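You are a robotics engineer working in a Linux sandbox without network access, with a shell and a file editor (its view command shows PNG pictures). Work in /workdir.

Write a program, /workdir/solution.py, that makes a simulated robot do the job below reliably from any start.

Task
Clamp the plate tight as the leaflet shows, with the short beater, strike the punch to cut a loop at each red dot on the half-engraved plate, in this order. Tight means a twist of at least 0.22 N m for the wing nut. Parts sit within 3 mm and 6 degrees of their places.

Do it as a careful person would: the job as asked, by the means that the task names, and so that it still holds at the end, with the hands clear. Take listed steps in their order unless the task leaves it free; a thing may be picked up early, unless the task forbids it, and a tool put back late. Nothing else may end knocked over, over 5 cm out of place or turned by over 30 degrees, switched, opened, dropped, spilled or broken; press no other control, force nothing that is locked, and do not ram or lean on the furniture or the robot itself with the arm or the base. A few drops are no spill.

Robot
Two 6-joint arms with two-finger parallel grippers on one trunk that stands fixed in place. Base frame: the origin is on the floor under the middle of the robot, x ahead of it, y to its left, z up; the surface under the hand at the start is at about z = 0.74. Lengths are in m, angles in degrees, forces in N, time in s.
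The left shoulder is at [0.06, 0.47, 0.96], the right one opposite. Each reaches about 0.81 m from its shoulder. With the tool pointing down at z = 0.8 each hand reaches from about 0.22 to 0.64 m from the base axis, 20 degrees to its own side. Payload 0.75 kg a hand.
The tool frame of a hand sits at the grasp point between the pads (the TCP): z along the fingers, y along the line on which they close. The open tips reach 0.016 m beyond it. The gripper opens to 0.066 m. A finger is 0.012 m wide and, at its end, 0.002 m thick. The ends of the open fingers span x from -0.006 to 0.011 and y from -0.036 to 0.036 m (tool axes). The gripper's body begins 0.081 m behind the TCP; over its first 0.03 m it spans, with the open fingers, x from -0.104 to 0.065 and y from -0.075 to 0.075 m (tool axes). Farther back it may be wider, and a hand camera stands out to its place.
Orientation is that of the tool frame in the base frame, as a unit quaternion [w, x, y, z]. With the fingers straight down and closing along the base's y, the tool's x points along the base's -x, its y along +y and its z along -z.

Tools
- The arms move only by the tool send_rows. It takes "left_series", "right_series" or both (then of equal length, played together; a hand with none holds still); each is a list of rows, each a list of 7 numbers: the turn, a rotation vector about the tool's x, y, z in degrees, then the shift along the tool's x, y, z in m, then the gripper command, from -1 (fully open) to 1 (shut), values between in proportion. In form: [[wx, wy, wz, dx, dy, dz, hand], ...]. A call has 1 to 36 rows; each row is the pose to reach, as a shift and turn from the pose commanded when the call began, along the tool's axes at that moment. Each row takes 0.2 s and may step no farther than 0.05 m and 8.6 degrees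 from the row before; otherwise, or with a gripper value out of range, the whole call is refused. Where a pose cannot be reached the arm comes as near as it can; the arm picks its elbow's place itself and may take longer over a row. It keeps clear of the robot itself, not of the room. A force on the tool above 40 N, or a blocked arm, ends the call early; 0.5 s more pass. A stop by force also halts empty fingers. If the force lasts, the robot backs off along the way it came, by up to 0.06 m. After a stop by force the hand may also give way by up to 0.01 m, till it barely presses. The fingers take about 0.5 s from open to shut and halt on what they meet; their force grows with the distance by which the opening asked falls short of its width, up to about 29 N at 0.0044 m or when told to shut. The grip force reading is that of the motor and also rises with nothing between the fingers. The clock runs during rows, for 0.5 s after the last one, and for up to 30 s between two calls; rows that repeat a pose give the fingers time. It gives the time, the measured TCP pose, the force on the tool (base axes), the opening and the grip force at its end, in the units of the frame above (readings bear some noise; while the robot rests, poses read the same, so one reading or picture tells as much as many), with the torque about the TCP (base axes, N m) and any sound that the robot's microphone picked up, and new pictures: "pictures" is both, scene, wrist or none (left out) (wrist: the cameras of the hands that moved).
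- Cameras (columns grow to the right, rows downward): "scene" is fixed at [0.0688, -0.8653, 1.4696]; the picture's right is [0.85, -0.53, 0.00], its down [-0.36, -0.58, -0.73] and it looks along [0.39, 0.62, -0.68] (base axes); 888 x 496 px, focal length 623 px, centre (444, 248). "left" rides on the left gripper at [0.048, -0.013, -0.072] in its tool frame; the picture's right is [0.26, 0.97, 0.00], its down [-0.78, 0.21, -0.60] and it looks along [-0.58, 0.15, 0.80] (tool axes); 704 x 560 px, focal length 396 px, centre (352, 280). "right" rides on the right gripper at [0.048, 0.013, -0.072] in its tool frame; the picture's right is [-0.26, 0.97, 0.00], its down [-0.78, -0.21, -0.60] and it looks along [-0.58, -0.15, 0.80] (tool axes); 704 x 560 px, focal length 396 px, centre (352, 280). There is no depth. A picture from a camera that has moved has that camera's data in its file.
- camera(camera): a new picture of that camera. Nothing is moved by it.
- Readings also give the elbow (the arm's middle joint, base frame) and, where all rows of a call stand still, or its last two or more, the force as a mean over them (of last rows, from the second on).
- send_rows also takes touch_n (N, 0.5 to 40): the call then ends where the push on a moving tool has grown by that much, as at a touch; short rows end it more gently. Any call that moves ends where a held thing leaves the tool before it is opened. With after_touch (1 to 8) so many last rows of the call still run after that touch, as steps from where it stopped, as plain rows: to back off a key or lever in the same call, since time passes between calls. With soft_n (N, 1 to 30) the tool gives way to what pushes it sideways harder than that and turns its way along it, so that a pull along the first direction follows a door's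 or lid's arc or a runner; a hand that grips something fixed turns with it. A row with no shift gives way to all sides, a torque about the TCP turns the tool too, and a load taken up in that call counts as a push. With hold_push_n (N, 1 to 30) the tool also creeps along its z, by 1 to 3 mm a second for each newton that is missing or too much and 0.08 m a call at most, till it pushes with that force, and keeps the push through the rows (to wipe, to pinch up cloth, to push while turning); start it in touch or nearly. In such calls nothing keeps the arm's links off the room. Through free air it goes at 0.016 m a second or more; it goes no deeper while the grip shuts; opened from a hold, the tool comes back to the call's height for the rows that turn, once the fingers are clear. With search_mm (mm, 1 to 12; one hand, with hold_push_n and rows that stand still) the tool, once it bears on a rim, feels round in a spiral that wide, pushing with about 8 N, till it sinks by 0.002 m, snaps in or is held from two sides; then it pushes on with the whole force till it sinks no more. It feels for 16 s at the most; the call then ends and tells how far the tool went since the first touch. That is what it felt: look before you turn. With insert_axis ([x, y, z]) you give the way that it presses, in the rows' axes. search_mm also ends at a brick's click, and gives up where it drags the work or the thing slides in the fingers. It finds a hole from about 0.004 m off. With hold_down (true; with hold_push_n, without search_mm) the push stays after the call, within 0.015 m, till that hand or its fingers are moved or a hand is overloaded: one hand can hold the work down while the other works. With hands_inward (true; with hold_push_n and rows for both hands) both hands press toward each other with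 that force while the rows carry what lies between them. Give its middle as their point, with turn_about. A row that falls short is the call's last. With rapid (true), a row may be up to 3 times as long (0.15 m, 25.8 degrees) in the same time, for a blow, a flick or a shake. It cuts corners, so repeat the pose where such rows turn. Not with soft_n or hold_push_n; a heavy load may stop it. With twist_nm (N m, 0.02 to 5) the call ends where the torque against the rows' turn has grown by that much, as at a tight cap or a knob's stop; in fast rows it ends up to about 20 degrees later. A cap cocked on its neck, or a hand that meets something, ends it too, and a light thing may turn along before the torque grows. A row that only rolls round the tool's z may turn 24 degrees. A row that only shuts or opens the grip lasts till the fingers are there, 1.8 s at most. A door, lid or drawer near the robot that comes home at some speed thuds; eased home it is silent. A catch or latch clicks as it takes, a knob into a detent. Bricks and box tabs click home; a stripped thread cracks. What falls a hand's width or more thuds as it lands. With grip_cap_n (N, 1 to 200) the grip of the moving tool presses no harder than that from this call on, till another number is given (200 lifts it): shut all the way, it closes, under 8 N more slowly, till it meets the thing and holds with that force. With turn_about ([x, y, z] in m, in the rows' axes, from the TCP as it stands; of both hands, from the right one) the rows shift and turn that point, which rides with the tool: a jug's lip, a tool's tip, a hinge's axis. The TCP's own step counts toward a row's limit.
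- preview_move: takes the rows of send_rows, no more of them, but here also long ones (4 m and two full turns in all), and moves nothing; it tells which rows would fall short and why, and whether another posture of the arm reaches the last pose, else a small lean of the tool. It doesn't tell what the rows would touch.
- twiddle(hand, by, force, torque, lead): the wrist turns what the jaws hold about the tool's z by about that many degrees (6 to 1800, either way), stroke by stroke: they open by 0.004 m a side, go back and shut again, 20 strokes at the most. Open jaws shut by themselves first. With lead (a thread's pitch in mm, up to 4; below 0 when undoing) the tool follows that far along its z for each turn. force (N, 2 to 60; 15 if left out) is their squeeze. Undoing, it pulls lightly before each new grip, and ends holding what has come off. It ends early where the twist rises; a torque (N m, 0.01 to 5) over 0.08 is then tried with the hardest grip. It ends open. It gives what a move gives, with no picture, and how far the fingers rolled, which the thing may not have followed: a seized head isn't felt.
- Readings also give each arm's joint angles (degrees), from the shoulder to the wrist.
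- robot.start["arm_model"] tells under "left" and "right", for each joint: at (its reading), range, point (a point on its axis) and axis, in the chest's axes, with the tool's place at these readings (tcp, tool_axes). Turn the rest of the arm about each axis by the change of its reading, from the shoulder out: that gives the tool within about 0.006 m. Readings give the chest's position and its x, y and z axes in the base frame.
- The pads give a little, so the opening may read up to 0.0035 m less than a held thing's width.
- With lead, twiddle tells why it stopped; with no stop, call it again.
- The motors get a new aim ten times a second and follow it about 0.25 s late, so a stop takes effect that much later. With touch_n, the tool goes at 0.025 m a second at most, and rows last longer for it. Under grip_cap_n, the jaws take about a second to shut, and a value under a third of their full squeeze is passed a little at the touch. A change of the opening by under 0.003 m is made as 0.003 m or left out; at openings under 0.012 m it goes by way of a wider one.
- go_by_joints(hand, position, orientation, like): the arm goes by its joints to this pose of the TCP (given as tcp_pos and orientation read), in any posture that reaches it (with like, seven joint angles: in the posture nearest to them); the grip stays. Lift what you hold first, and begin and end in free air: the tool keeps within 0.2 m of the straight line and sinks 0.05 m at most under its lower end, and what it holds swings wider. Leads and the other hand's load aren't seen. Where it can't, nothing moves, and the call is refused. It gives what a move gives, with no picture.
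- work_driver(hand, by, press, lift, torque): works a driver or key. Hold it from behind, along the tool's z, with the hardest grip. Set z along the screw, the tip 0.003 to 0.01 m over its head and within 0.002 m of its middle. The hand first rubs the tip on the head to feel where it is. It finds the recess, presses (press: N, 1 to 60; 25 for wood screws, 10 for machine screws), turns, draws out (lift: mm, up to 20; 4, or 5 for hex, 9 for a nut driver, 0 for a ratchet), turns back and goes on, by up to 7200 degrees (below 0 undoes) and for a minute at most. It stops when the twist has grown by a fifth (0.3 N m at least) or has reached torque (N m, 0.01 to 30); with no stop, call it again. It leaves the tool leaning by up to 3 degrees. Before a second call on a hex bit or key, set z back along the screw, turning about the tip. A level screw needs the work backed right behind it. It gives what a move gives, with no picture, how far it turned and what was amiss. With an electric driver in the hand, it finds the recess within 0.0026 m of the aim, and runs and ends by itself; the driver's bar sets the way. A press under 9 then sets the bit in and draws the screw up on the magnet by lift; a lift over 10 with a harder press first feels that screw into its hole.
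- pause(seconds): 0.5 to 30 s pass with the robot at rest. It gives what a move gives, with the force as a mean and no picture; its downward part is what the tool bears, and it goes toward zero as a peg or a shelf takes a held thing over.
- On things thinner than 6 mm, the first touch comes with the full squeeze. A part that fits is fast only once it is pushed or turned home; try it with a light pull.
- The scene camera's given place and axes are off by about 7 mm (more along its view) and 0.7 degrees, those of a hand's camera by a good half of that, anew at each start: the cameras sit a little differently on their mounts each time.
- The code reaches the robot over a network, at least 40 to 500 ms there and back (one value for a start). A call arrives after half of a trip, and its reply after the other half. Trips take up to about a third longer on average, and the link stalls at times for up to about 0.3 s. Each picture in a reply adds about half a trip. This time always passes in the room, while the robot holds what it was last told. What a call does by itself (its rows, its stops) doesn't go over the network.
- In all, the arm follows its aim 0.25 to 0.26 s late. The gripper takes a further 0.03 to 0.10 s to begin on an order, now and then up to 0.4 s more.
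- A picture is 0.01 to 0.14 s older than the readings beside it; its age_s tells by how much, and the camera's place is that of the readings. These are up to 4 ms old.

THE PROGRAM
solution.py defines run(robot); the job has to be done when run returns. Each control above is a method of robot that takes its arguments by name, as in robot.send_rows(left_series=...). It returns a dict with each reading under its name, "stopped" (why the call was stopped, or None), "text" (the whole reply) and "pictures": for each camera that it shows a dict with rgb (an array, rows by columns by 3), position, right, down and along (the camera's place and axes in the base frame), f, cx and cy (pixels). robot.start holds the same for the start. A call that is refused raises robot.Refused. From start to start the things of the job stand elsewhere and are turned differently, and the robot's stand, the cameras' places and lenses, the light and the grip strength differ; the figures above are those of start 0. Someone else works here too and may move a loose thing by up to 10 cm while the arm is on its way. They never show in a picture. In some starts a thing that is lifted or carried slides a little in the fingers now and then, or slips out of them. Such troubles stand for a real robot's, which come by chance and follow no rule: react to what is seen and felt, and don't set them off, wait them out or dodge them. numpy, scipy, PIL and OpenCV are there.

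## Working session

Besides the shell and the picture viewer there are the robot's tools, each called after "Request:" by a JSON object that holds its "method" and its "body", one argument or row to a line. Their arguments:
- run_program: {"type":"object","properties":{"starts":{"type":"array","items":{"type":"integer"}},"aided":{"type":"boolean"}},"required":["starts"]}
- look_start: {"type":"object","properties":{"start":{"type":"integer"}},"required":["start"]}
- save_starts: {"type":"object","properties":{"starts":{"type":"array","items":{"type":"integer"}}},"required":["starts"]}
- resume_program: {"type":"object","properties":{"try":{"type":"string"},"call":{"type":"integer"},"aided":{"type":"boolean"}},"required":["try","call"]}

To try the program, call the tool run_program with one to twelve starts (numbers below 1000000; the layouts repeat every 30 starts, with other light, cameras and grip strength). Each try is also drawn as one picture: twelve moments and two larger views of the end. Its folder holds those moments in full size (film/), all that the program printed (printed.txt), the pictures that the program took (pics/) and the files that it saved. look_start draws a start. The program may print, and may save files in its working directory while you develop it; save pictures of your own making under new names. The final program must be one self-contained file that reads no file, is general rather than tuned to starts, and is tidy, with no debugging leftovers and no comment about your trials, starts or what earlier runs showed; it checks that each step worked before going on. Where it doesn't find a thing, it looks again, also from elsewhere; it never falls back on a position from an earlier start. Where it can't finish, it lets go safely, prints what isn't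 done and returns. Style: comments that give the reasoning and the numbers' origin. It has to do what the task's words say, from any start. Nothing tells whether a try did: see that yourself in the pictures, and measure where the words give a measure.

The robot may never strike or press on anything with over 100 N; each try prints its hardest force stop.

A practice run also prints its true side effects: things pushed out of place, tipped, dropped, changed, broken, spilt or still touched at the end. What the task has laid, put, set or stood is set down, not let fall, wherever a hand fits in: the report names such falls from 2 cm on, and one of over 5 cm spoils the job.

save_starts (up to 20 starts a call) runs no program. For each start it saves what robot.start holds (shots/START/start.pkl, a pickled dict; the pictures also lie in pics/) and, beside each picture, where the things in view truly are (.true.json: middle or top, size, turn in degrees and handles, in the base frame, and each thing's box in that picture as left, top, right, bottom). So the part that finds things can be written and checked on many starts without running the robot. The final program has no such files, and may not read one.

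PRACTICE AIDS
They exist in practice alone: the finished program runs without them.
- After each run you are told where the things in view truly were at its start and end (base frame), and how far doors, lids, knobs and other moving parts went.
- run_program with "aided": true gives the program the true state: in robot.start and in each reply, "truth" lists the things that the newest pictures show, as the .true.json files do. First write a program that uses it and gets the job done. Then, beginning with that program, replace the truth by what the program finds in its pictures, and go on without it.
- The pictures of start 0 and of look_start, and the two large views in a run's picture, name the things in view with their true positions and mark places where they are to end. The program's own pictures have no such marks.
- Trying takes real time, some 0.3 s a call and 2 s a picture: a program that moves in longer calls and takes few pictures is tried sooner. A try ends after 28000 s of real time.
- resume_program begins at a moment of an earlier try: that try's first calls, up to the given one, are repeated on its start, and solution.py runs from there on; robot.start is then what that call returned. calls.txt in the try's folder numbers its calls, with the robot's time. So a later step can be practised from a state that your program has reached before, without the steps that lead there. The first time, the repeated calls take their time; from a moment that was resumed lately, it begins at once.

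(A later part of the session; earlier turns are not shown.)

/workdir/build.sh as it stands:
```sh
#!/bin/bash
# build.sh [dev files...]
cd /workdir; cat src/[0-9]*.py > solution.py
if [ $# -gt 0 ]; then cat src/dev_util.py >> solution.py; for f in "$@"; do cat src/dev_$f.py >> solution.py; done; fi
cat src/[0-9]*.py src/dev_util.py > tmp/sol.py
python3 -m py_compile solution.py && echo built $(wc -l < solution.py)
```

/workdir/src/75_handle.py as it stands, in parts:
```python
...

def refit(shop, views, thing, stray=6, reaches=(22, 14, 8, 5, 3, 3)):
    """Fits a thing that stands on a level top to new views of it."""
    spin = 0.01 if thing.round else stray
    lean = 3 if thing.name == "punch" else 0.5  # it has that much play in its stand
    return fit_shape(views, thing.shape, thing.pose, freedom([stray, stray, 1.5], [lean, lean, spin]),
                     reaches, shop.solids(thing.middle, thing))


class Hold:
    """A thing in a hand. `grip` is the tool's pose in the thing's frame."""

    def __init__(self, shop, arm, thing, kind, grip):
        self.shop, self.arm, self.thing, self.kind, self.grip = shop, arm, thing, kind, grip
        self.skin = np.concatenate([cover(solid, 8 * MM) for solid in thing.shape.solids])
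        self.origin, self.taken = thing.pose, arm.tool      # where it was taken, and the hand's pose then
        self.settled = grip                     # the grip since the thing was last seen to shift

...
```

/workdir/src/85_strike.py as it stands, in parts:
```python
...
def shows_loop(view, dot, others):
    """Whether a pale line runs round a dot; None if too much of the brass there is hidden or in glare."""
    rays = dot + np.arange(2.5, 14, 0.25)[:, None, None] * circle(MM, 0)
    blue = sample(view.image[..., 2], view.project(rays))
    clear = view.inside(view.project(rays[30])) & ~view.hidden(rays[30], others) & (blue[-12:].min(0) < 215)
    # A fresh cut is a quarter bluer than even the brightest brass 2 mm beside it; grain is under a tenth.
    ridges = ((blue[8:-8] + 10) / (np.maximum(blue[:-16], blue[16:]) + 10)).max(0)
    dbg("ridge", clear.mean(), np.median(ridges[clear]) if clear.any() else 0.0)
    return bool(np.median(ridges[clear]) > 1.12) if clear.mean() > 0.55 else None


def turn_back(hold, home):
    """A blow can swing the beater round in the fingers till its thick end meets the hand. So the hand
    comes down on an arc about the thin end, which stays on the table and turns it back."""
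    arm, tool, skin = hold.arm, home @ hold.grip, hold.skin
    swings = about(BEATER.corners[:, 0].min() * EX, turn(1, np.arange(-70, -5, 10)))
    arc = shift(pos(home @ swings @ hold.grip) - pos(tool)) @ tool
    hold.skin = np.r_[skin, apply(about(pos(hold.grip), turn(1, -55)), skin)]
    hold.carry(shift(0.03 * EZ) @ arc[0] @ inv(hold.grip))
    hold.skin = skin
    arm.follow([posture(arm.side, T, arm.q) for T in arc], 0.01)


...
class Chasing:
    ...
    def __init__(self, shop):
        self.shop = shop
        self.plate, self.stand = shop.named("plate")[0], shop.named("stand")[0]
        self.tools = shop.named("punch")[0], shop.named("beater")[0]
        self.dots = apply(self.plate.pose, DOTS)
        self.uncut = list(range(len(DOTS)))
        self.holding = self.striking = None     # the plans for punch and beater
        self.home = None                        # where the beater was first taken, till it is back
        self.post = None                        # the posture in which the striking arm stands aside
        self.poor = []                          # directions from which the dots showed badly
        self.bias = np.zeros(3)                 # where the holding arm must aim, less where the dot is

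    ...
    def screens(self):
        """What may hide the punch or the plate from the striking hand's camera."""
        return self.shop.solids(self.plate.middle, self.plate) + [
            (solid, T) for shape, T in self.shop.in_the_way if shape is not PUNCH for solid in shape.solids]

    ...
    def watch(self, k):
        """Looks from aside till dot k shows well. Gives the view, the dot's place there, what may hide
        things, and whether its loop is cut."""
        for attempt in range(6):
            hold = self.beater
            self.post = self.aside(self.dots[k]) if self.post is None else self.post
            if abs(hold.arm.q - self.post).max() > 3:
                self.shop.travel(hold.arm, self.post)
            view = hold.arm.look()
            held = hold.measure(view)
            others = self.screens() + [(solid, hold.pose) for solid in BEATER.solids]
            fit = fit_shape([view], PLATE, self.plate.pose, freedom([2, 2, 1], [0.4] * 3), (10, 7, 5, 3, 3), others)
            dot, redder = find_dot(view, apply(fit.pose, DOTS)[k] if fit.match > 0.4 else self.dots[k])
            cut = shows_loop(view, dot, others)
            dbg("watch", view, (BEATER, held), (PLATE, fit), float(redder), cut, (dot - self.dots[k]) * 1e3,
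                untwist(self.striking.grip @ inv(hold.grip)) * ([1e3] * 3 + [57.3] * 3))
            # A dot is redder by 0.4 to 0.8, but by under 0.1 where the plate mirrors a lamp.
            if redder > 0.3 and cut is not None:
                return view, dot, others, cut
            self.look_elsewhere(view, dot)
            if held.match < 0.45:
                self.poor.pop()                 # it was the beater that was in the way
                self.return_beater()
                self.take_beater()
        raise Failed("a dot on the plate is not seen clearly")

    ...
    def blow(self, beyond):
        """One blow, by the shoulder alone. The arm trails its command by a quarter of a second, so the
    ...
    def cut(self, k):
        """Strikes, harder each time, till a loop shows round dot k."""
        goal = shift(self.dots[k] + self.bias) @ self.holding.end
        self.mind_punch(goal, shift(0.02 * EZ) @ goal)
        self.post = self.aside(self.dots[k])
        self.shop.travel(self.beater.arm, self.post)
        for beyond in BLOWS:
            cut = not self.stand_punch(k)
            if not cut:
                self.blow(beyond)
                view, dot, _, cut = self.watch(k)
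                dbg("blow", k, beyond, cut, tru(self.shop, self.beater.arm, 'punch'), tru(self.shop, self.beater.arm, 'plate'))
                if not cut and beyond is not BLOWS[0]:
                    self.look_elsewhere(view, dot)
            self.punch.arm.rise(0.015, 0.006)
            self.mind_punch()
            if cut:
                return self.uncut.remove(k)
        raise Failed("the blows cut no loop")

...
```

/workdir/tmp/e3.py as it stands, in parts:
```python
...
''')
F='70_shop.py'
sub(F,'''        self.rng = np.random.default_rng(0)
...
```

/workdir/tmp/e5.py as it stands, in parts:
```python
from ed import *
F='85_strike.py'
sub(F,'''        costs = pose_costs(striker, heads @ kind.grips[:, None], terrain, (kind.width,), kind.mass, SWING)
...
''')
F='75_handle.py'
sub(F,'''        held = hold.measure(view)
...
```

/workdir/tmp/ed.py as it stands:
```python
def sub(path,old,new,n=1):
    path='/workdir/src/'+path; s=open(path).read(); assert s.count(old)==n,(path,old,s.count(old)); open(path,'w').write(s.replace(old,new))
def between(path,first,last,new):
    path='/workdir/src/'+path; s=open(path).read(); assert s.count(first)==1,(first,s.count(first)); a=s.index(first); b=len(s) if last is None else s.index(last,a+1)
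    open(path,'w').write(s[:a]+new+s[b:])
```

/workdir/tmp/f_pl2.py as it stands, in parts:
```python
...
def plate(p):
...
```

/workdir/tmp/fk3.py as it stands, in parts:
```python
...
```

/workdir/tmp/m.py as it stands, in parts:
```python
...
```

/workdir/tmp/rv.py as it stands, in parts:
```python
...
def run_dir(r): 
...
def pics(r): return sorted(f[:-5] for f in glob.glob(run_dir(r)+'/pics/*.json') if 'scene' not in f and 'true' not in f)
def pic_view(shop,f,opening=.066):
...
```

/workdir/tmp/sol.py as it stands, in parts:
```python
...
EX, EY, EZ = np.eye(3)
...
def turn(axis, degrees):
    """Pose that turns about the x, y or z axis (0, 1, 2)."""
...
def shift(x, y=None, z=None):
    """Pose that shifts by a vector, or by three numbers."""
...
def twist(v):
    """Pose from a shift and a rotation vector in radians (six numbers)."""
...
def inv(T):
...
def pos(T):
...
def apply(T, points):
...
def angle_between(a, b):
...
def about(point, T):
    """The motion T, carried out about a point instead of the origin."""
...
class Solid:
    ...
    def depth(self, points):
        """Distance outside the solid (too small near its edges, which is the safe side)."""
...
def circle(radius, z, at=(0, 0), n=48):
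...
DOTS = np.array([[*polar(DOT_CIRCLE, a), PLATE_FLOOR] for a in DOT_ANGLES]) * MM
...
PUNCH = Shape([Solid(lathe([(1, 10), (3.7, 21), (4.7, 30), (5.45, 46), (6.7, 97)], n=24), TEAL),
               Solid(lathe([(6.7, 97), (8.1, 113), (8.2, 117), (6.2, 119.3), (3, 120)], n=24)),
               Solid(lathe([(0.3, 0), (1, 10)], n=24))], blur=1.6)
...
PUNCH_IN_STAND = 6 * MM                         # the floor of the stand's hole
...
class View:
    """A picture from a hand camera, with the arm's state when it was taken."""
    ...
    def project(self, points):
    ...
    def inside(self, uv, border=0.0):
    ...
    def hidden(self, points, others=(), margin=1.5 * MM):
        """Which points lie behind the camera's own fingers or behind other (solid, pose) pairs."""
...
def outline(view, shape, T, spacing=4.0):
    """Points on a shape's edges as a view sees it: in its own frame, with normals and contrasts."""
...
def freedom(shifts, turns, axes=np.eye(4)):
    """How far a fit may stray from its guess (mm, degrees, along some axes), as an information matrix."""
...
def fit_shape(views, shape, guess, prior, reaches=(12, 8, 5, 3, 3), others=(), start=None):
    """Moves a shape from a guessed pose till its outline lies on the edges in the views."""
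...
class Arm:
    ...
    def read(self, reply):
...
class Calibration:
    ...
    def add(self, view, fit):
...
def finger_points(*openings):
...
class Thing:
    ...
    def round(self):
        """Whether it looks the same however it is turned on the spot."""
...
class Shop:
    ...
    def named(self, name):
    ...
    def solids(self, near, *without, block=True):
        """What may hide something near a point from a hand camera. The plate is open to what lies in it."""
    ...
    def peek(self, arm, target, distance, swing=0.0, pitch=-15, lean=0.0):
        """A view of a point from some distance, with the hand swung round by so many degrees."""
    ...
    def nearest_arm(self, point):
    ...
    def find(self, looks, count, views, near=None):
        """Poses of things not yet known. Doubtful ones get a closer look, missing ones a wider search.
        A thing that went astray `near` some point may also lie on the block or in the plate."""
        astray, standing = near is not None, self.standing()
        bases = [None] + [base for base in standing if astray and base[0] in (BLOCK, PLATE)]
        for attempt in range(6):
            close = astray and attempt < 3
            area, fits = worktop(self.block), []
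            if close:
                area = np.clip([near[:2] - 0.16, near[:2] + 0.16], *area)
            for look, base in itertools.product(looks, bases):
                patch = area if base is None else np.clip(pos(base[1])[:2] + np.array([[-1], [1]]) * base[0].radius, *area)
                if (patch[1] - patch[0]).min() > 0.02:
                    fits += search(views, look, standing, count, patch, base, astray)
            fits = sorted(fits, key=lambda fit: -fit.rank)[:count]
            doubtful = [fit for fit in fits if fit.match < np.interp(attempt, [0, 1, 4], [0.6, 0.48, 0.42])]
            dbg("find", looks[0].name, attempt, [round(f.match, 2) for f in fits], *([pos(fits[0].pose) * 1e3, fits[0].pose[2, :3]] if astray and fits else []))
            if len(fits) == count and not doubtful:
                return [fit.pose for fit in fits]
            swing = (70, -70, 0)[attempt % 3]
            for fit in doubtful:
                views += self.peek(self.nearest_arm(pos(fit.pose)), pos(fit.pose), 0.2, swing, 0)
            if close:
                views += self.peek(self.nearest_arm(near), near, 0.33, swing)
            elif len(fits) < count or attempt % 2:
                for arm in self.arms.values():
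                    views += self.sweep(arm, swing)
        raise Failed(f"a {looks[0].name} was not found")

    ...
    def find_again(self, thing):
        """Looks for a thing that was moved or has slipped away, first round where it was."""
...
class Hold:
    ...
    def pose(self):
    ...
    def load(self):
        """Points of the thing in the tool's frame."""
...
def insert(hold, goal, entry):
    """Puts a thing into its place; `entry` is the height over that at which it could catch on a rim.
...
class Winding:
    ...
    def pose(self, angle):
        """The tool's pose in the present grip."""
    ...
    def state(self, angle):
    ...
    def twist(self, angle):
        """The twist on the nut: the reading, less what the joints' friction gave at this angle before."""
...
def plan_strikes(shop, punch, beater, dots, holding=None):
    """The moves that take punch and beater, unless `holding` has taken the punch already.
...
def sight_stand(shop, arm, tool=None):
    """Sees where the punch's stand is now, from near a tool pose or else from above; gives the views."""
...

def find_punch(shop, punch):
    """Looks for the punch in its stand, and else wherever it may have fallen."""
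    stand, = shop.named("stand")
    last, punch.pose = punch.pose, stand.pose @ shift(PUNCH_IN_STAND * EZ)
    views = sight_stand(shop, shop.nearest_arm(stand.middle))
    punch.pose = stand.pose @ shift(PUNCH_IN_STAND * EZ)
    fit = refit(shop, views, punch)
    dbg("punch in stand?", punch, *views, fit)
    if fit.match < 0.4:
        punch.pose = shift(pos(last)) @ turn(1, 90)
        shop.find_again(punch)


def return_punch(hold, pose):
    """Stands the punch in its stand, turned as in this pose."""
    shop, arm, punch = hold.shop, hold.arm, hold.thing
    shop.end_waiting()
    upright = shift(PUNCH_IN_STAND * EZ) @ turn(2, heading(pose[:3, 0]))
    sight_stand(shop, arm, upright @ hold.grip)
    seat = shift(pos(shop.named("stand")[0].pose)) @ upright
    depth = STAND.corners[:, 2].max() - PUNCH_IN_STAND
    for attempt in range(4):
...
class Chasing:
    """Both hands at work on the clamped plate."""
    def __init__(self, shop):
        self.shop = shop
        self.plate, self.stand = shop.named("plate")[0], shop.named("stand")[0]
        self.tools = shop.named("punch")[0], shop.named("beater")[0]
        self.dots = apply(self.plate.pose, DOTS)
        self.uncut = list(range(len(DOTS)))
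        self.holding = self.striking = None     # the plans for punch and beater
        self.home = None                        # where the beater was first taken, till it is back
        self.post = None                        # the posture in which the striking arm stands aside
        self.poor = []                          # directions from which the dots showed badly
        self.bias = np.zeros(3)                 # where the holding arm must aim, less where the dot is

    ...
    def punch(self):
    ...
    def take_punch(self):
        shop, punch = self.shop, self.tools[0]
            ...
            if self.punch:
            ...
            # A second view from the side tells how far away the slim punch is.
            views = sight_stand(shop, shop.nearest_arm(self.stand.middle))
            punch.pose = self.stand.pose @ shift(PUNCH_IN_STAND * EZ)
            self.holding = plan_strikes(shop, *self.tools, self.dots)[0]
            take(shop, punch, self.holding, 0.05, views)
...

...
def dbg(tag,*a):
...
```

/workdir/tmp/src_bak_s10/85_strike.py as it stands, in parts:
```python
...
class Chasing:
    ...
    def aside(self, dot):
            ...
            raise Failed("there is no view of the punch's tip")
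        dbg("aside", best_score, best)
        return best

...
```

```bash
cd /workdir/tmp; cat > fix1.py <<'E'
from ed import *
between('75_handle.py','def refit(shop','class Hold:','''def refit(shop, views, thing):
    """Fits a thing that stands on a level top to new views of it."""
    # The punch can lean by 6 degrees in its stand, which is farther than one fit looks.
    loose = thing.name == "punch" and thing.round
    prior, fits = freedom([6, 6, 1.5], [3 if loose else 0.5] * 2 + [0.01 if thing.round else 6]), []
    for lean in [np.zeros(3), *circle(np.radians(5), 0, n=6 * loose)]:
        start = about(pos(thing.pose), twist(np.r_[0, 0, 0, lean])) @ thing.pose
        fits.append(fit_shape(views, thing.shape, thing.pose, prior, (22, 14, 8, 5, 3, 3),
                              shop.solids(thing.middle, thing), start))
        if fits[-1].match > 0.7:
            break
    return max(fits, key=lambda fit: fit.match)


''')
sub('85_strike.py','''        return self.shop.solids(self.plate.middle, self.plate) + [
''','''        shop = self.shop
        return shop.solids(self.plate.middle, self.plate, *shop.named("ring"), *shop.named("anvil")) + [
''')
sub('85_strike.py','for shape, T in self.shop.in_the_way if shape is not PUNCH','for shape, T in shop.in_the_way if shape is not PUNCH')
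import re
s=open('/workdir/src/85_strike.py').read()
s=re.sub(r'        k = np.flatnonzero\(\(q == best\).*\n','        dbg("aside", best_score, best)\n',s); open('/workdir/src/85_strike.py','w').write(s)
between('85_strike.py','    # A fresh cut is a quarter bluer','def turn_back','''    # A fresh cut is at least 1.4 times as blue as the brass 2 mm beside it; grain and glare reach 1.15.
    ridges = ((blue[8:-8] + 10) / (np.maximum(blue[:-16], blue[16:]) + 10)).max(0)
    dbg("ridge", clear.mean(), np.median(ridges[clear]) if clear.any() else 0.0)
    if clear.mean() < 0.55 or 1.16 < np.median(ridges[clear]) < 1.3:
        return None
    return bool(np.median(ridges[clear]) > 1.2)


''')
sub('85_strike.py','''        self.uncut = list(range(len(DOTS)))
''','''        self.uncut, self.struck = list(range(len(DOTS))), set()
''')
sub('85_strike.py','cut = shows_loop(view, dot, others)','cut = k in self.struck and shows_loop(view, dot, others)')
sub('85_strike.py','''                self.blow(beyond)
''','''                self.struck.add(k)
                self.blow(beyond)
''')
E
python3 fix1.py; cd ..; grep -n "refit(" src/[0-9]*.py; ./build.sh r; cd tmp; python3 fk3.py 87:234 87:233 87:224 | grep aside; ls ../runs/087_start223/pics/ | grep -E "^16[34]" | grep png
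```

```text
src/75_handle.py:40:def refit(shop, views, thing):
src/75_handle.py:164:    fit = refit(shop, [view, *views], thing)
src/85_strike.py:138:        fit = refit(shop, views, stand)
src/85_strike.py:153:    fit = refit(shop, views, punch)
src/85_strike.py:187:    fit = refit(shop, [view], punch)
built 3287
87:234 0 aside 0.08589 [ 44.49  32.35  73.18  18.14  74.86 -93.69]
87:234 2 aside -1.477 [42.82 34.89 69.94 -1.83 59.82  6.67]
87:233 0 aside -0.4516 [ 41.85  30.09  84.38  30.31  64.28 -97.35]
87:233 2 aside -2.25 [40.95 27.14 82.47  0.9  51.64 12.41]
87:224 0 aside 0.9736 [ 24.37  27.92 107.67  74.43  60.68  51.78]
87:224 2 aside 0.6672 [ 25.17  36.81  83.6   44.43  41.21 102.14]
1636_left.png
```

```bash
cd /workdir/tmp; ls ../runs/087_start223/pics/ | grep png | sort -n | tail -n 75 | head -n 22 | tr '\n' ' '; sed -n '1636,1650p' ../runs/087_start223/calls.txt | cut -c1-150; ls ../runs/087_start223/ | tr '\n' ' ' | cut -c1-300; python3 m.py 87:223 2 0.8 175 176 177 178
```

```text
1425_left.png 1441_left.png 1455_left.png 1472_left.png 1488_left.png 1503_left.png 1505_left.png 1519_left.png 1535_left.png 1554_left.png 1556_left.png 1563_left.png 1578_left.png 1581_left.png 1593_left.png 1597_left.png 1599_left.png 1602_left.png 1617_left.png 1621_left.png 1623_left.png 1636_left.png 1636 2912.7 s send_rows
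1637 2913.5 s send_rows
1638 2919.6 s send_rows
1639 2922.8 s send_rows
1640 2923.6 s send_rows
1641 2959.1 s send_rows
1642 2959.9 s send_rows
1643 2961.2 s send_rows
1644 2963.1 s send_rows
1645 2964.3 s send_rows
1646 2970.3 s send_rows
1647 2971.1 s send_rows
1648 2975.4 s send_rows
1649 2976.2 s send_rows
1650 2979.6 s send_rows
calls.txt d001.jpg d002.jpg d003.jpg d004.jpg d005.jpg d006.jpg d007.jpg d008.jpg d009.jpg d010.jpg d011.jpg d012.jpg d013.jpg d014.jpg d015.jpg d016.jpg d017.jpg d018.jpg d019.jpg d020.jpg d021.jpg d022.jpg d023.jpg d024.jpg d025.jpg d026.jpg d027.jpg d028.jpg d029.jpg d030.jpg d031.jpg d032.jpg d0
```

View /workdir/tmp/a.png

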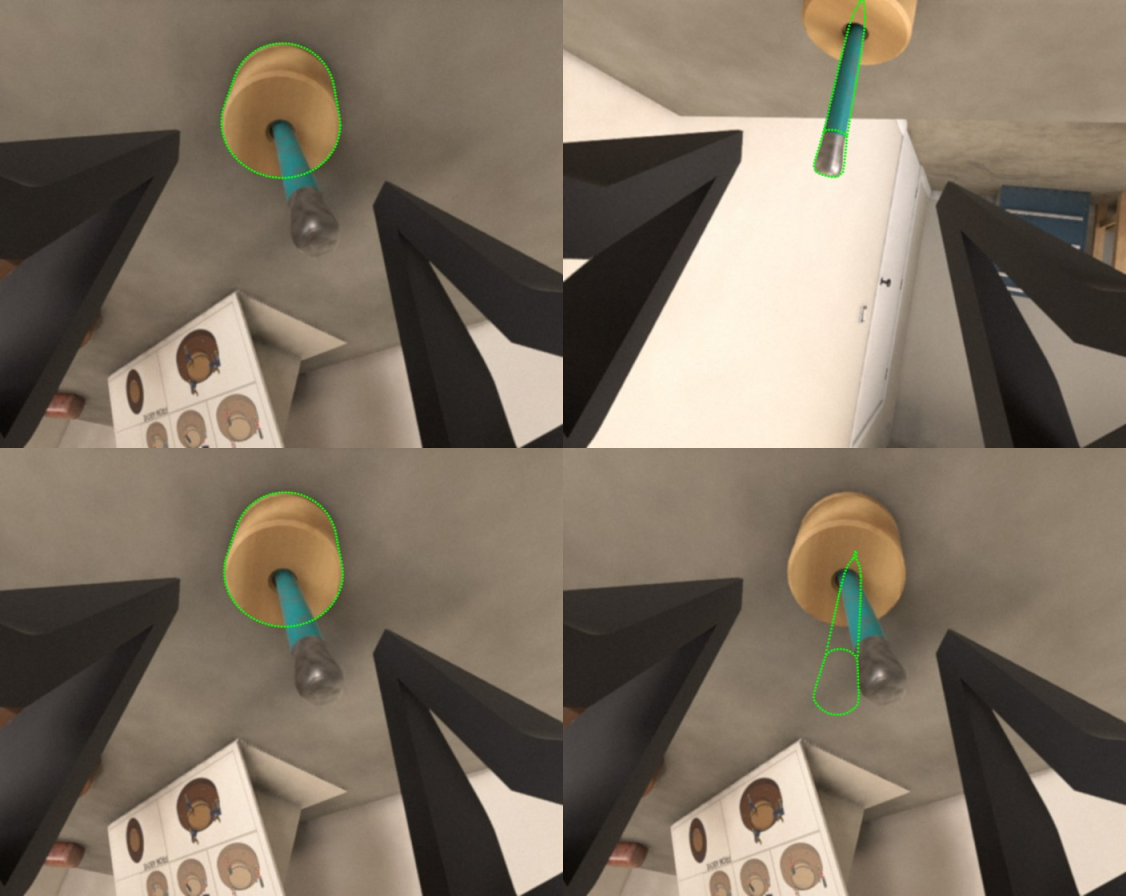

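```bash
cd /workdir/tmp; cat > fk4.py <<'E'
from rv import *
import sol,time
sol.LOG=lambda s: None
shop=state('87:223','tight'); stand,=shop.named('stand'); punch,=shop.named('punch'); arm=shop.nearest_arm(stand.middle)
got=[]
shop.travel=lambda a,q,*k: got.append(q); arm.look=lambda: None
shop.peek(arm, stand.middle + 0.06 * EZ, 0.15, -60, 10)
arm.motors=got[0]-arm.offsets; arm.opening=.066
out=[]
for n in (175,177):
    im=cv2.imread(run_dir('87:223')+'/d%d.jpg'%n)[:,:,::-1]; print(im.shape)
    im=cv2.resize(im,(704,560))
    v=View(arm,dict(rgb=im,f=arm.view.f,cx=352,cy=280))
    f=refit(shop,[v],stand); stand.pose=f.pose; print(f.match,pos(f.pose))
    punch.pose=stand.pose@shift(PUNCH_IN_STAND*EZ); t=time.time()
    g=refit(shop,[v],punch); print(g.match,(pos(g.pose)-pos(punch.pose))*1e3,g.pose[:3,2],angle_between(g.pose[:3,2],EZ),time.time()-t)
    o=im[:,:,::-1].copy()
    for u in v.project(apply(g.pose,outline(v,PUNCH,g.pose)[0])): cv2.circle(o,tuple(int(a) for a in u),1,(0,0,255),-1)
    out.append(o[:380,200:520])
cv2.imwrite('a.png',np.hstack(out))
E
python3 fk4.py
```

```text
(560, 704, 3)
0.6120689655172413 [0.55 0.48 0.74]
0.2912621359223301 [-2.1   2.68 -0.39] [0.03 0.07 1.  ] 4.237418336936155 0.2819373607635498
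(560, 704, 3)
0.9487179487179487 [0.55 0.48 0.75]
0.2358490566037736 [ 1.67  4.24 -0.02] [-0.03 -0.03  1.  ] 2.4216454669116154 0.3067600727081299
```

View /workdir/tmp/a.png

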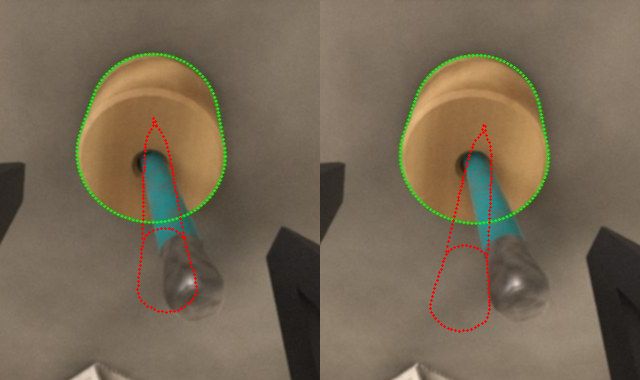

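```bash
cd /workdir/tmp; cat >> fk4.py <<'E'
res=[]
for L in (4,8,12):
  for lean in circle(np.radians(L),0,n=12):
    st=about(pos(punch.pose),twist(np.r_[0,0,0,lean]))@punch.pose
    g=fit_shape([v],PUNCH,st,freedom([3,3,1.5],[5,5,.01]),(22,14,8,5,3,3),shop.solids(punch.middle,punch))
    res.append((g.match,L,np.degrees(lean).round(),((pos(g.pose)-pos(punch.pose))*1e3).round(1),g.pose[:3,2].round(3),angle_between(g.pose[:3,2],EZ)))
for r in sorted(res,key=lambda r:-r[0])[:10]: print(r)
E
python3 fk4.py; cd ..; grep -a "take punch" runs/08[3-7]*/log.txt | awk '{print $1,$5}' | sed 's/runs.//; s/.log.txt//' | tr '\n' ' '; ls shots | head -50 | tr '\n' ' '; python3 - <<'E'
import json,glob
f=sorted(glob.glob('/workdir/shots/*/pics/*scene*.true.json'))[0]
print([t for t in json.load(open(f)) if 'punch' in json.dumps(t)][:3] if isinstance(json.load(open(f)),list) else str(json.load(open(f)))[:1500])
E
```

```text
(560, 704, 3)
0.6120689655172413 [0.55 0.48 0.74]
0.2912621359223301 [-2.1   2.68 -0.39] [0.03 0.07 1.  ] 4.237418336936155 0.16182780265808105
(560, 704, 3)
0.9487179487179487 [0.55 0.48 0.75]
0.2358490566037736 [ 1.67  4.24 -0.02] [-0.03 -0.03  1.  ] 2.4216454669116154 0.17838811874389648
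(np.float64(0.7745098039215687), 12, array([-10.,   6.,   0.]), array([-1.3, -5.6, -0.3]), array([0.06, 0.18, 0.98]), np.float64(11.31320364223063))
(np.float64(0.7450980392156863), 8, array([-7.,  4.,  0.]), array([-1.3, -5.6, -0.3]), array([0.06, 0.18, 0.98]), np.float64(11.302910264274601))
(np.float64(0.5876288659793815), 8, array([-8.,  0.,  0.]), array([-0.1, -5.9, -0.9]), array([0.03, 0.2 , 0.98]), np.float64(11.43645641990767))
(np.float64(0.5773195876288659), 12, array([-12.,   0.,   0.]), array([ 0.3, -6.2, -0.8]), array([0.02, 0.2 , 0.98]), np.float64(11.632268820152845))
(np.float64(0.44), 4, array([-4.,  0.,  0.]), array([-1.1, -3.6,  0.1]), array([0.01, 0.18, 0.98]), np.float64(10.3848177565558))
(np.float64(0.34545454545454546), 8, array([-4.,  7.,  0.]), array([-1.5, -1.8,  0.4]), array([0.16, 0.08, 0.98]), np.float64(10.11096974597206))
(np.float64(0.34234234234234234), 12, array([-6., 10.,  0.]), array([-1.9, -1.7,  0.3]), array([0.16, 0.08, 0.98]), np.float64(10.307718668094763))
(np.float64(0.33636363636363636), 4, array([-2.,  3.,  0.]), array([-1.1, -1.9,  0.4]), array([0.15, 0.08, 0.98]), np.float64(9.894769421524554))
(np.float64(0.3302752293577982), 4, array([-3.,  2.,  0.]), array([-0.9, -1.9,  0.5]), array([0.15, 0.08, 0.98]), np.float64(9.800845749034808))
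(np.float64(0.32727272727272727), 4, array([0., 4., 0.]), array([-1.3, -1.7,  0.3]), array([0.15, 0.08, 0.98]), np.float64(9.981333068572606))
083_start150:[1312 m0.83/224 083_start151:[1288 m0.84/209 083_start152:[1346 m0.78/223 083_start154:[1010 m0.78/200 083_start155:[1180 m0.79/199 083_start156:[1303 m0.79/223 083_start157:[1289 m0.84/204 083_start159:[1332 m0.82/221 083_start179:[1348 m0.79/219 085_start188:[1883 m0.89/216 085_start192:[1043 m0.79/209 085_start195:[1440 m0.83/205 085_start197:[1025 m0.78/215 085_start199:[1319 m0.85/213 085_start203:[1370 m0.79/234 085_start204:[1419 m0.85/228 087_start213:[1503 m0.81/200 087_start218:[1376 m0.81/224 087_start220:[1277 m0.78/221 087_start221:[1410 m0.83/205 087_start223:[1642 m0.44/213 087_start224:[1534 m0.81/207 087_start226:[1353 m0.84/224 087_start230:[1023 m0.78/220 087_start233:[1417 m0.82/215 087_start234:[1601 m0.82/211 087_start236:[1464 m0.79/216 087_start237:[1463 m0.81/211 0 1 10 11 12 13 14 15 16 17 18 19 2 20 21 22 23 24 25 26 27 28 29 3 30 31 32 33 34 35 36 37 38 39 4 5 6 7 8 9 {'time_s': 0.0, 'things': [{'name': 'round anvil', 'centre': [0.483, 0.41, 0.749], 'size': [0.05, 0.05, 0.018], 'yaw': 123.0, 'tilt': 0, 'foot_top_z': [0.74, 0.758], 'box': [297, 89, 315, 107]}, {'name': 'leather ring', 'centre': [0.564, 0.164, 0.749], 'size': [0.144, 0.144, 0.018], 'yaw': -102.0, 'tilt': 0, 'foot_top_z': [0.74, 0.758], 'box': [354, 116, 422, 157]}, {'name': 'half-engraved plate', 'centre': [0.346, 0.258, 0.754], 'size': [0.171, 0.171, 0.028], 'yaw': 12.0, 'tilt': 0, 'foot_top_z': [0.74, 0.768], 'box': [234, 117, 316, 169]}, {'name': 'heel post', 'centre': [0.38, -0.269, 0.76], 'size': [0.018, 0.018, 0.04], 'yaw': 9.0, 'tilt': 0, 'foot_top_z': [0.74, 0.78], 'box': [410, 280, 422, 305]}, {'name': 'clamp strap',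 'centre': [0.64, -0.111, 0.746], 'size': [0.068, 0.018, 0.012], 'yaw': -93.0, 'tilt': 0, 'foot_top_z': [0.74, 0.752], 'box': [479, 181, 506, 207]}, {'name': 'heel post', 'centre': [0.537, -0.372, 0.76], 'size': [0.018, 0.018, 0.04], 'yaw': -109.0, 'tilt': 0, 'foot_top_z': [0.74, 0.78], 'box': [528, 282, 542, 307]}, {'name': 'clamp strap', 'centre': [0.428, -0.374, 0.746], 'size': [0.068, 0.018, 0.012], 'yaw': -41.0, 'tilt': 0, 'foot_top_z': [0.74, 0.752], 'box': [455, 320, 501, 340]}, {'name': 'heel post', 'centre': [0.569, -0.452, 0.76], 'size': [0.018, 0.018, 0.04], 'yaw': 179.0, 'tilt': 0, 'foot_top_z': [0.74, 0.78], 'box': [577, 306, 592, 332]}, {'name': 'clamp strap', 'centre': [0.637, -0.264, 0.746], 'size': [0.068, 0.018, 0.012], 'yaw': 113.0, 't
```

```bash
cd /workdir; python3 - <<'E'
import json,glob
for n in range(40):
    f=glob.glob('/workdir/shots/%d/pics/*scene*.true.json'%n)[0]
    print(n,[(t['tilt']) for t in json.load(open(f))['things'] if 'punch' in t['name'] and 'stand' not in t['name']],end=' ')
E
ls runs/087_start223/pics | grep true | wc -l; python3 - <<'E'
import json,glob,os
fs=sorted(glob.glob('/workdir/runs/087_start223/pics/*.true.json'),key=lambda f:int(os.path.basename(f).split('_')[0]))
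for f in fs:
    p=[(t['centre'],t['tilt']) for t in json.load(open(f))['things'] if 'punch' in t['name'] and 'stand' not in t['name']]
    if p: print(os.path.basename(f),p)
E
ls runs/087_start223 | grep -v "^d[0-9]"; ls runs/087_start223/film
```

```text
0 [] 1 [] 2 [] 3 [3] 4 [3] 5 [3] 6 [] 7 [] 8 [] 9 [3] 10 [] 11 [3] 12 [3] 13 [] 14 [] 15 [] 16 [] 17 [] 18 [] 19 [] 20 [3] 21 [] 22 [] 23 [] 24 [] 25 [] 26 [] 27 [] 28 [3] 29 [] 30 [] 31 [] 32 [] 33 [3] 34 [] 35 [] 36 [] 37 [] 38 [] 39 [] 0
calls.txt
film
film.png
log.txt
pics
printed.txt
solution.py
state_cal.pkl
state_fetched.pkl
state_last.pkl
state_p0.pkl
state_p1.pkl
state_p10.pkl
state_p11.pkl
state_p2.pkl
state_p3.pkl
state_p4.pkl
state_p5.pkl
state_p6.pkl
state_p7.pkl
state_p8.pkl
state_p9.pkl
state_tight.pkl
00_0s.png
01_51s.png
02_146s.png
03_313s.png
04_478s.png
05_737s.png
06_1039s.png
07_1304s.png
08_1603s.png
09_2190s.png
10_2694s.png
11_3243s.png
```

```bash
cd /workdir; python3 - <<'E'
import cv2,glob,numpy as np,json,os
# survey pictures of the left camera that show the stand
import sys; sys.path.insert(0,'tmp')
from rv import *
shop=state('87:223','tight'); stand,=shop.named('stand')
out=[]
for f in sorted(pics('87:223'),key=lambda f:int(os.path.basename(f).split('_')[0])):
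    if not f.endswith('left'): continue
    v=pic_view(shop,f); p=stand.middle+.05*EZ
    d=(p-pos(v.camera))@v.camera[:3,2]
    uv=v.project(p)
    if d>0.05 and d<.5 and v.inside(uv,25) and not v.hidden(p[None])[0]:
        im=cv2.imread(f+'.png')
        for u in v.project(pos(stand.pose)+np.outer(np.arange(0,.13,.01),EZ)): cv2.circle(im,tuple(int(a) for a in u),1,(0,0,255),-1)
        im=cv2.copyMakeBorder(im,100,100,100,100,0); x,y=uv.astype(int)+100
        c=im[y-90:y+90,x-90:x+90].copy(); cv2.putText(c,os.path.basename(f),(2,14),0,.5,(255,255,255)); out.append(c)
print(len(out))
out=[out[int(i)] for i in np.linspace(0,len(out)-1,min(len(out),18))]
while len(out)%6: out.append(out[0]*0)
cv2.imwrite('tmp/a.png',np.vstack([np.hstack(out[i:i+6]) for i in range(0,len(out),6)]))
E
```

```text
17
```

View /workdir/tmp/a.png

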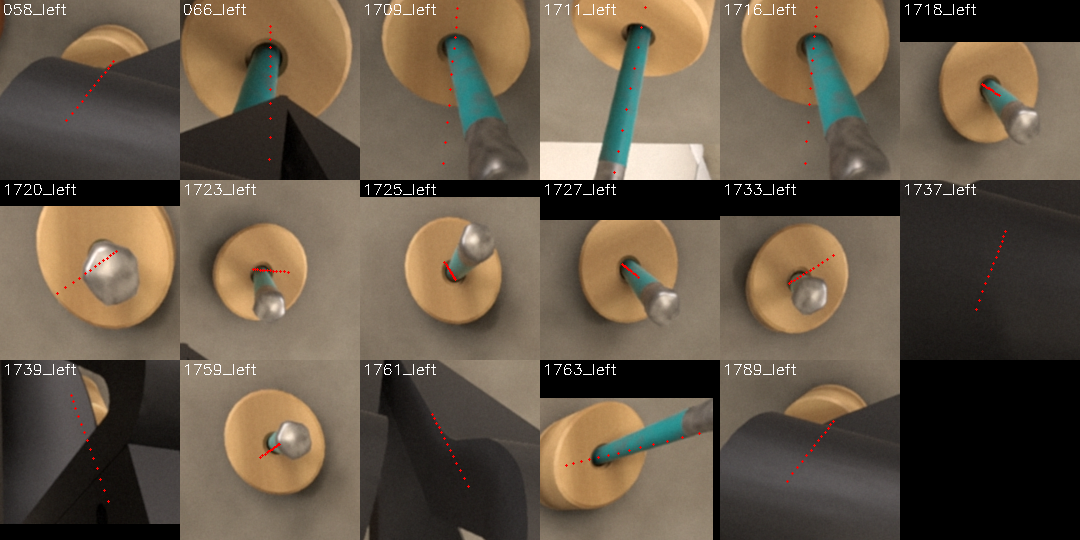

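```bash
cd /workdir; grep -a -n "find " runs/087_start223/log.txt | head -12 | cut -c1-120; grep -n "LOOKS = " -A 16 src/55_search.py | cut -c1-170; grep -a -c "find stand 1" runs/08[3-7]*/log.txt | grep -v ":0"; cd tmp; python3 - <<'E'
from rv import *
shop=state('87:223','tight'); punch,=shop.named('punch')
for n in ('064','066','068'):
    for f in glob.glob(run_dir('87:223')+'/pics/%s_left.json'%n):
        v=pic_view(shop,f[:-5],0); P=apply(v.tool,finger_points(0))
        print(n,pos(v.tool),pos(punch.pose),min(s.depth(apply(inv(punch.pose),P)).min() for s in PUNCH.solids))
E
```

```text
5:[49 103s] find stand 0 [np.float64(0.58)]
6:[51 112s] find stand 1 [np.float64(0.73)]
7:[51 112s] find ring 0 [np.float64(0.97)]
8:[51 112s] find plate 0 [np.float64(0.92)]
9:[51 112s] find beater 0 [np.float64(0.99)]
10:[51 112s] find strap 0 [np.float64(0.99), np.float64(1.0), np.float64(0.91)]
11:[51 112s] find nut 0 [np.float64(0.98), np.float64(0.97), np.float64(0.92)]
12:[51 112s] find anvil 0 [np.float64(0.8)]
13:[51 112s] find post 0 [np.float64(0.84), np.float64(0.67), np.float64(0.65)]
119:[250 493s] find anvil 0 [np.float64(0.91)] [314.02 176.12 739.24] [0. 0. 1.]
443:[732 1485s] find nut 0 [np.float64(0.95)] [625.89 -48.32 751.56] [ 0.    0.94 -0.34]
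450:[747 1545s] find nut 0 [np.float64(0.82)] [585.93 -97.73 740.23] [ 0. -0.  1.]
40:LOOKS = [
41-    Look("stand", 1, STAND, (0.15, 0.26, 0.06), 0),
42-    Look("ring", 1, RING, (0.41, 0.36, 0.08), 0),
43-    Look("plate", 1, PLATE, None, 360),
44-    Look("beater", 1, BEATER, (0.26, 0.05, 0.09), 360),
45-    Look("strap", 3, STRAP, (-0.41, -0.43, 0.16), 180),
46-    Look("nut", 3, NUT, (0.18, 0.55, 0.16), 360, turn(0, 110), np.eye(4)),
47-    Look("anvil", 1, ANVIL, None, 0),
48-    Look("post", 3, POST, None, 0),
49-]
50-FALLEN = [
51-    Look("post", 1, POST, None, 180, turn(1, 90)),
52-    Look("strap", 1, STRAP, (-0.41, -0.43, 0.16), 180, turn(0, 90)),
53-    Look("nut", 1, NUT, (0.18, 0.55, 0.16), 360, turn(0, 99)),     # on its hub alone
54-    Look("punch", 1, PUNCH, (-0.65, -0.08, 0.2), 360, turn(1, 87.7)),
55-]
56-
runs/085_start194/log.txt:1
runs/087_start223/log.txt:1
066 [0.55 0.48 0.85] [0.55 0.48 0.75] -0.006391409944823378
```

```bash
cd /workdir/tmp; cat > fix2.py <<'E'
from ed import *
between('75_handle.py','def refit(shop','class Hold:','''def refit(shop, views, thing):
    """Fits a thing that stands on a level top to new views of it."""
    # The punch can lean on the rim of its hole by up to 11 degrees, which is farther than one fit looks.
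    loose = thing.name == "punch" and thing.round
    prior, fits = freedom([6, 6, 1.5], [3 if loose else 0.5] * 2 + [0.01 if thing.round else 6]), []
    for lean in [np.zeros(3), *circle(np.radians(5), 0, n=6 * loose), *circle(np.radians(10), 0, n=12 * loose)]:
        guess = about(pos(thing.pose) + 0.025 * EZ, twist(np.r_[0, 0, 0, lean])) @ thing.pose
        fits.append(fit_shape(views, thing.shape, guess, prior, (22, 14, 8, 5, 3, 3), shop.solids(thing.middle, thing)))
        if fits[-1].match > 0.7:
            break
    return max(fits, key=lambda fit: fit.match + 0.1 * (fit is fits[0]))


''')
sub('70_shop.py','''            for fit in doubtful:
                views += self.peek(self.nearest_arm(pos(fit.pose)), pos(fit.pose), 0.2, swing, 0)
''','''            distance = 0.3 if looks[0].name == "stand" else 0.2         # the punch sticks out of its stand
            for fit in doubtful:
                views += self.peek(self.nearest_arm(pos(fit.pose)), pos(fit.pose), distance, swing, 0)
''')
between('85_strike.py','def find_punch(shop','def return_punch','''def sight_punch(shop, punch):
    """Looks for the punch in its stand; gives the views, or None if it is not there."""
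    stand, = shop.named("stand")
    punch.pose = stand.pose @ shift(PUNCH_IN_STAND * EZ)
    views = sight_stand(shop, shop.nearest_arm(stand.middle))
    punch.pose = stand.pose @ shift(PUNCH_IN_STAND * EZ)
    fit = refit(shop, views, punch)
    dbg("punch in stand?", punch, *views, fit, angle_between(fit.pose[:3, 2], EZ))
    if fit.match > 0.55 and angle_between(fit.pose[:3, 2], EZ) > 5:
        punch.pose = fit.pose
    return views, fit.match > 0.4


def find_punch(shop, punch):
    """Looks for the punch in its stand, and else wherever it may have fallen."""
    last = punch.pose
    if not sight_punch(shop, punch)[1]:
        punch.pose = shift(pos(last)) @ turn(1, 90)
        shop.find_again(punch)


''')
sub('85_strike.py','''"""Looks for the punch in its stand; gives the views, or None if it is not there."""''','''"""Looks for the punch in its stand; gives the views, and whether it shows there."""''')
sub('85_strike.py','''            views = sight_stand(shop, shop.nearest_arm(self.stand.middle))
            punch.pose = self.stand.pose @ shift(PUNCH_IN_STAND * EZ)
''','''            views = sight_punch(shop, punch)[0]
''')
sub('85_strike.py','''        self.plate, self.stand = shop.named("plate")[0], shop.named("stand")[0]
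''','''        self.plate, = shop.named("plate")
''')
E
python3 fix2.py; cd ..; grep -n "self.stand\b" src/[0-9]*.py; grep -n "start" src/30_vision.py; grep -n "fit_shape(" src/[0-9]*.py | grep -c start; ./build.sh r; cd tmp; cat > fk5.py <<'E'
from rv import *
import sol,time
sol.LOG=lambda s: None
shop=state('87:223','tight'); stand,=shop.named('stand'); punch,=shop.named('punch')
V=[pic_view(shop,run_dir('87:223')+'/pics/%d_left'%n) for n in (1709,1711,1716)]
stand.pose=refit(shop,V[:1],stand).pose
for views in (V[:1],V[1::-1],V[2:]):
    if len(views)==1: punch.pose=stand.pose@shift(PUNCH_IN_STAND*EZ)
    t=time.time(); g=refit(shop,views,punch); print(g.match,(pos(g.pose)-pos(punch.pose))*1e3,g.pose[:3,2],angle_between(g.pose[:3,2],EZ),time.time()-t, pos((g.pose-punch.pose)@shift(0,0,.066))*1e3)
    punch.pose=g.pose
c=Chasing(shop); t=time.time(); h,s=plan_strikes(shop,*c.tools,c.dots); print(h.cost,s.cost,h.side,time.time()-t)
E
python3 fk5.py
```

```text
150:def fit_shape(views, shape, guess, prior, reaches=(12, 8, 5, 3, 3), others=(), start=None):
152:    T = (guess if start is None else start).copy()
3
built 3294
0.7692307692307693 [-5.46 -3.1   0.12] [0.11 0.16 0.98] 11.055495312183298 0.27236318588256836 [ 1.72  7.19 -1.11]
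0.7192118226600985 [ 3.66 -2.45 -0.37] [0.1  0.17 0.98] 11.275954826333649 0.04103541374206543 [ 3.08 -1.77 -0.42]
0.7884615384615384 [-5.52 -3.41  0.19] [0.11 0.16 0.98] 11.152576797501633 0.27078890800476074 [ 1.52  7.12 -1.06]
0.7616937405967914 0.8398415712000743 left 39.73561882972717
```

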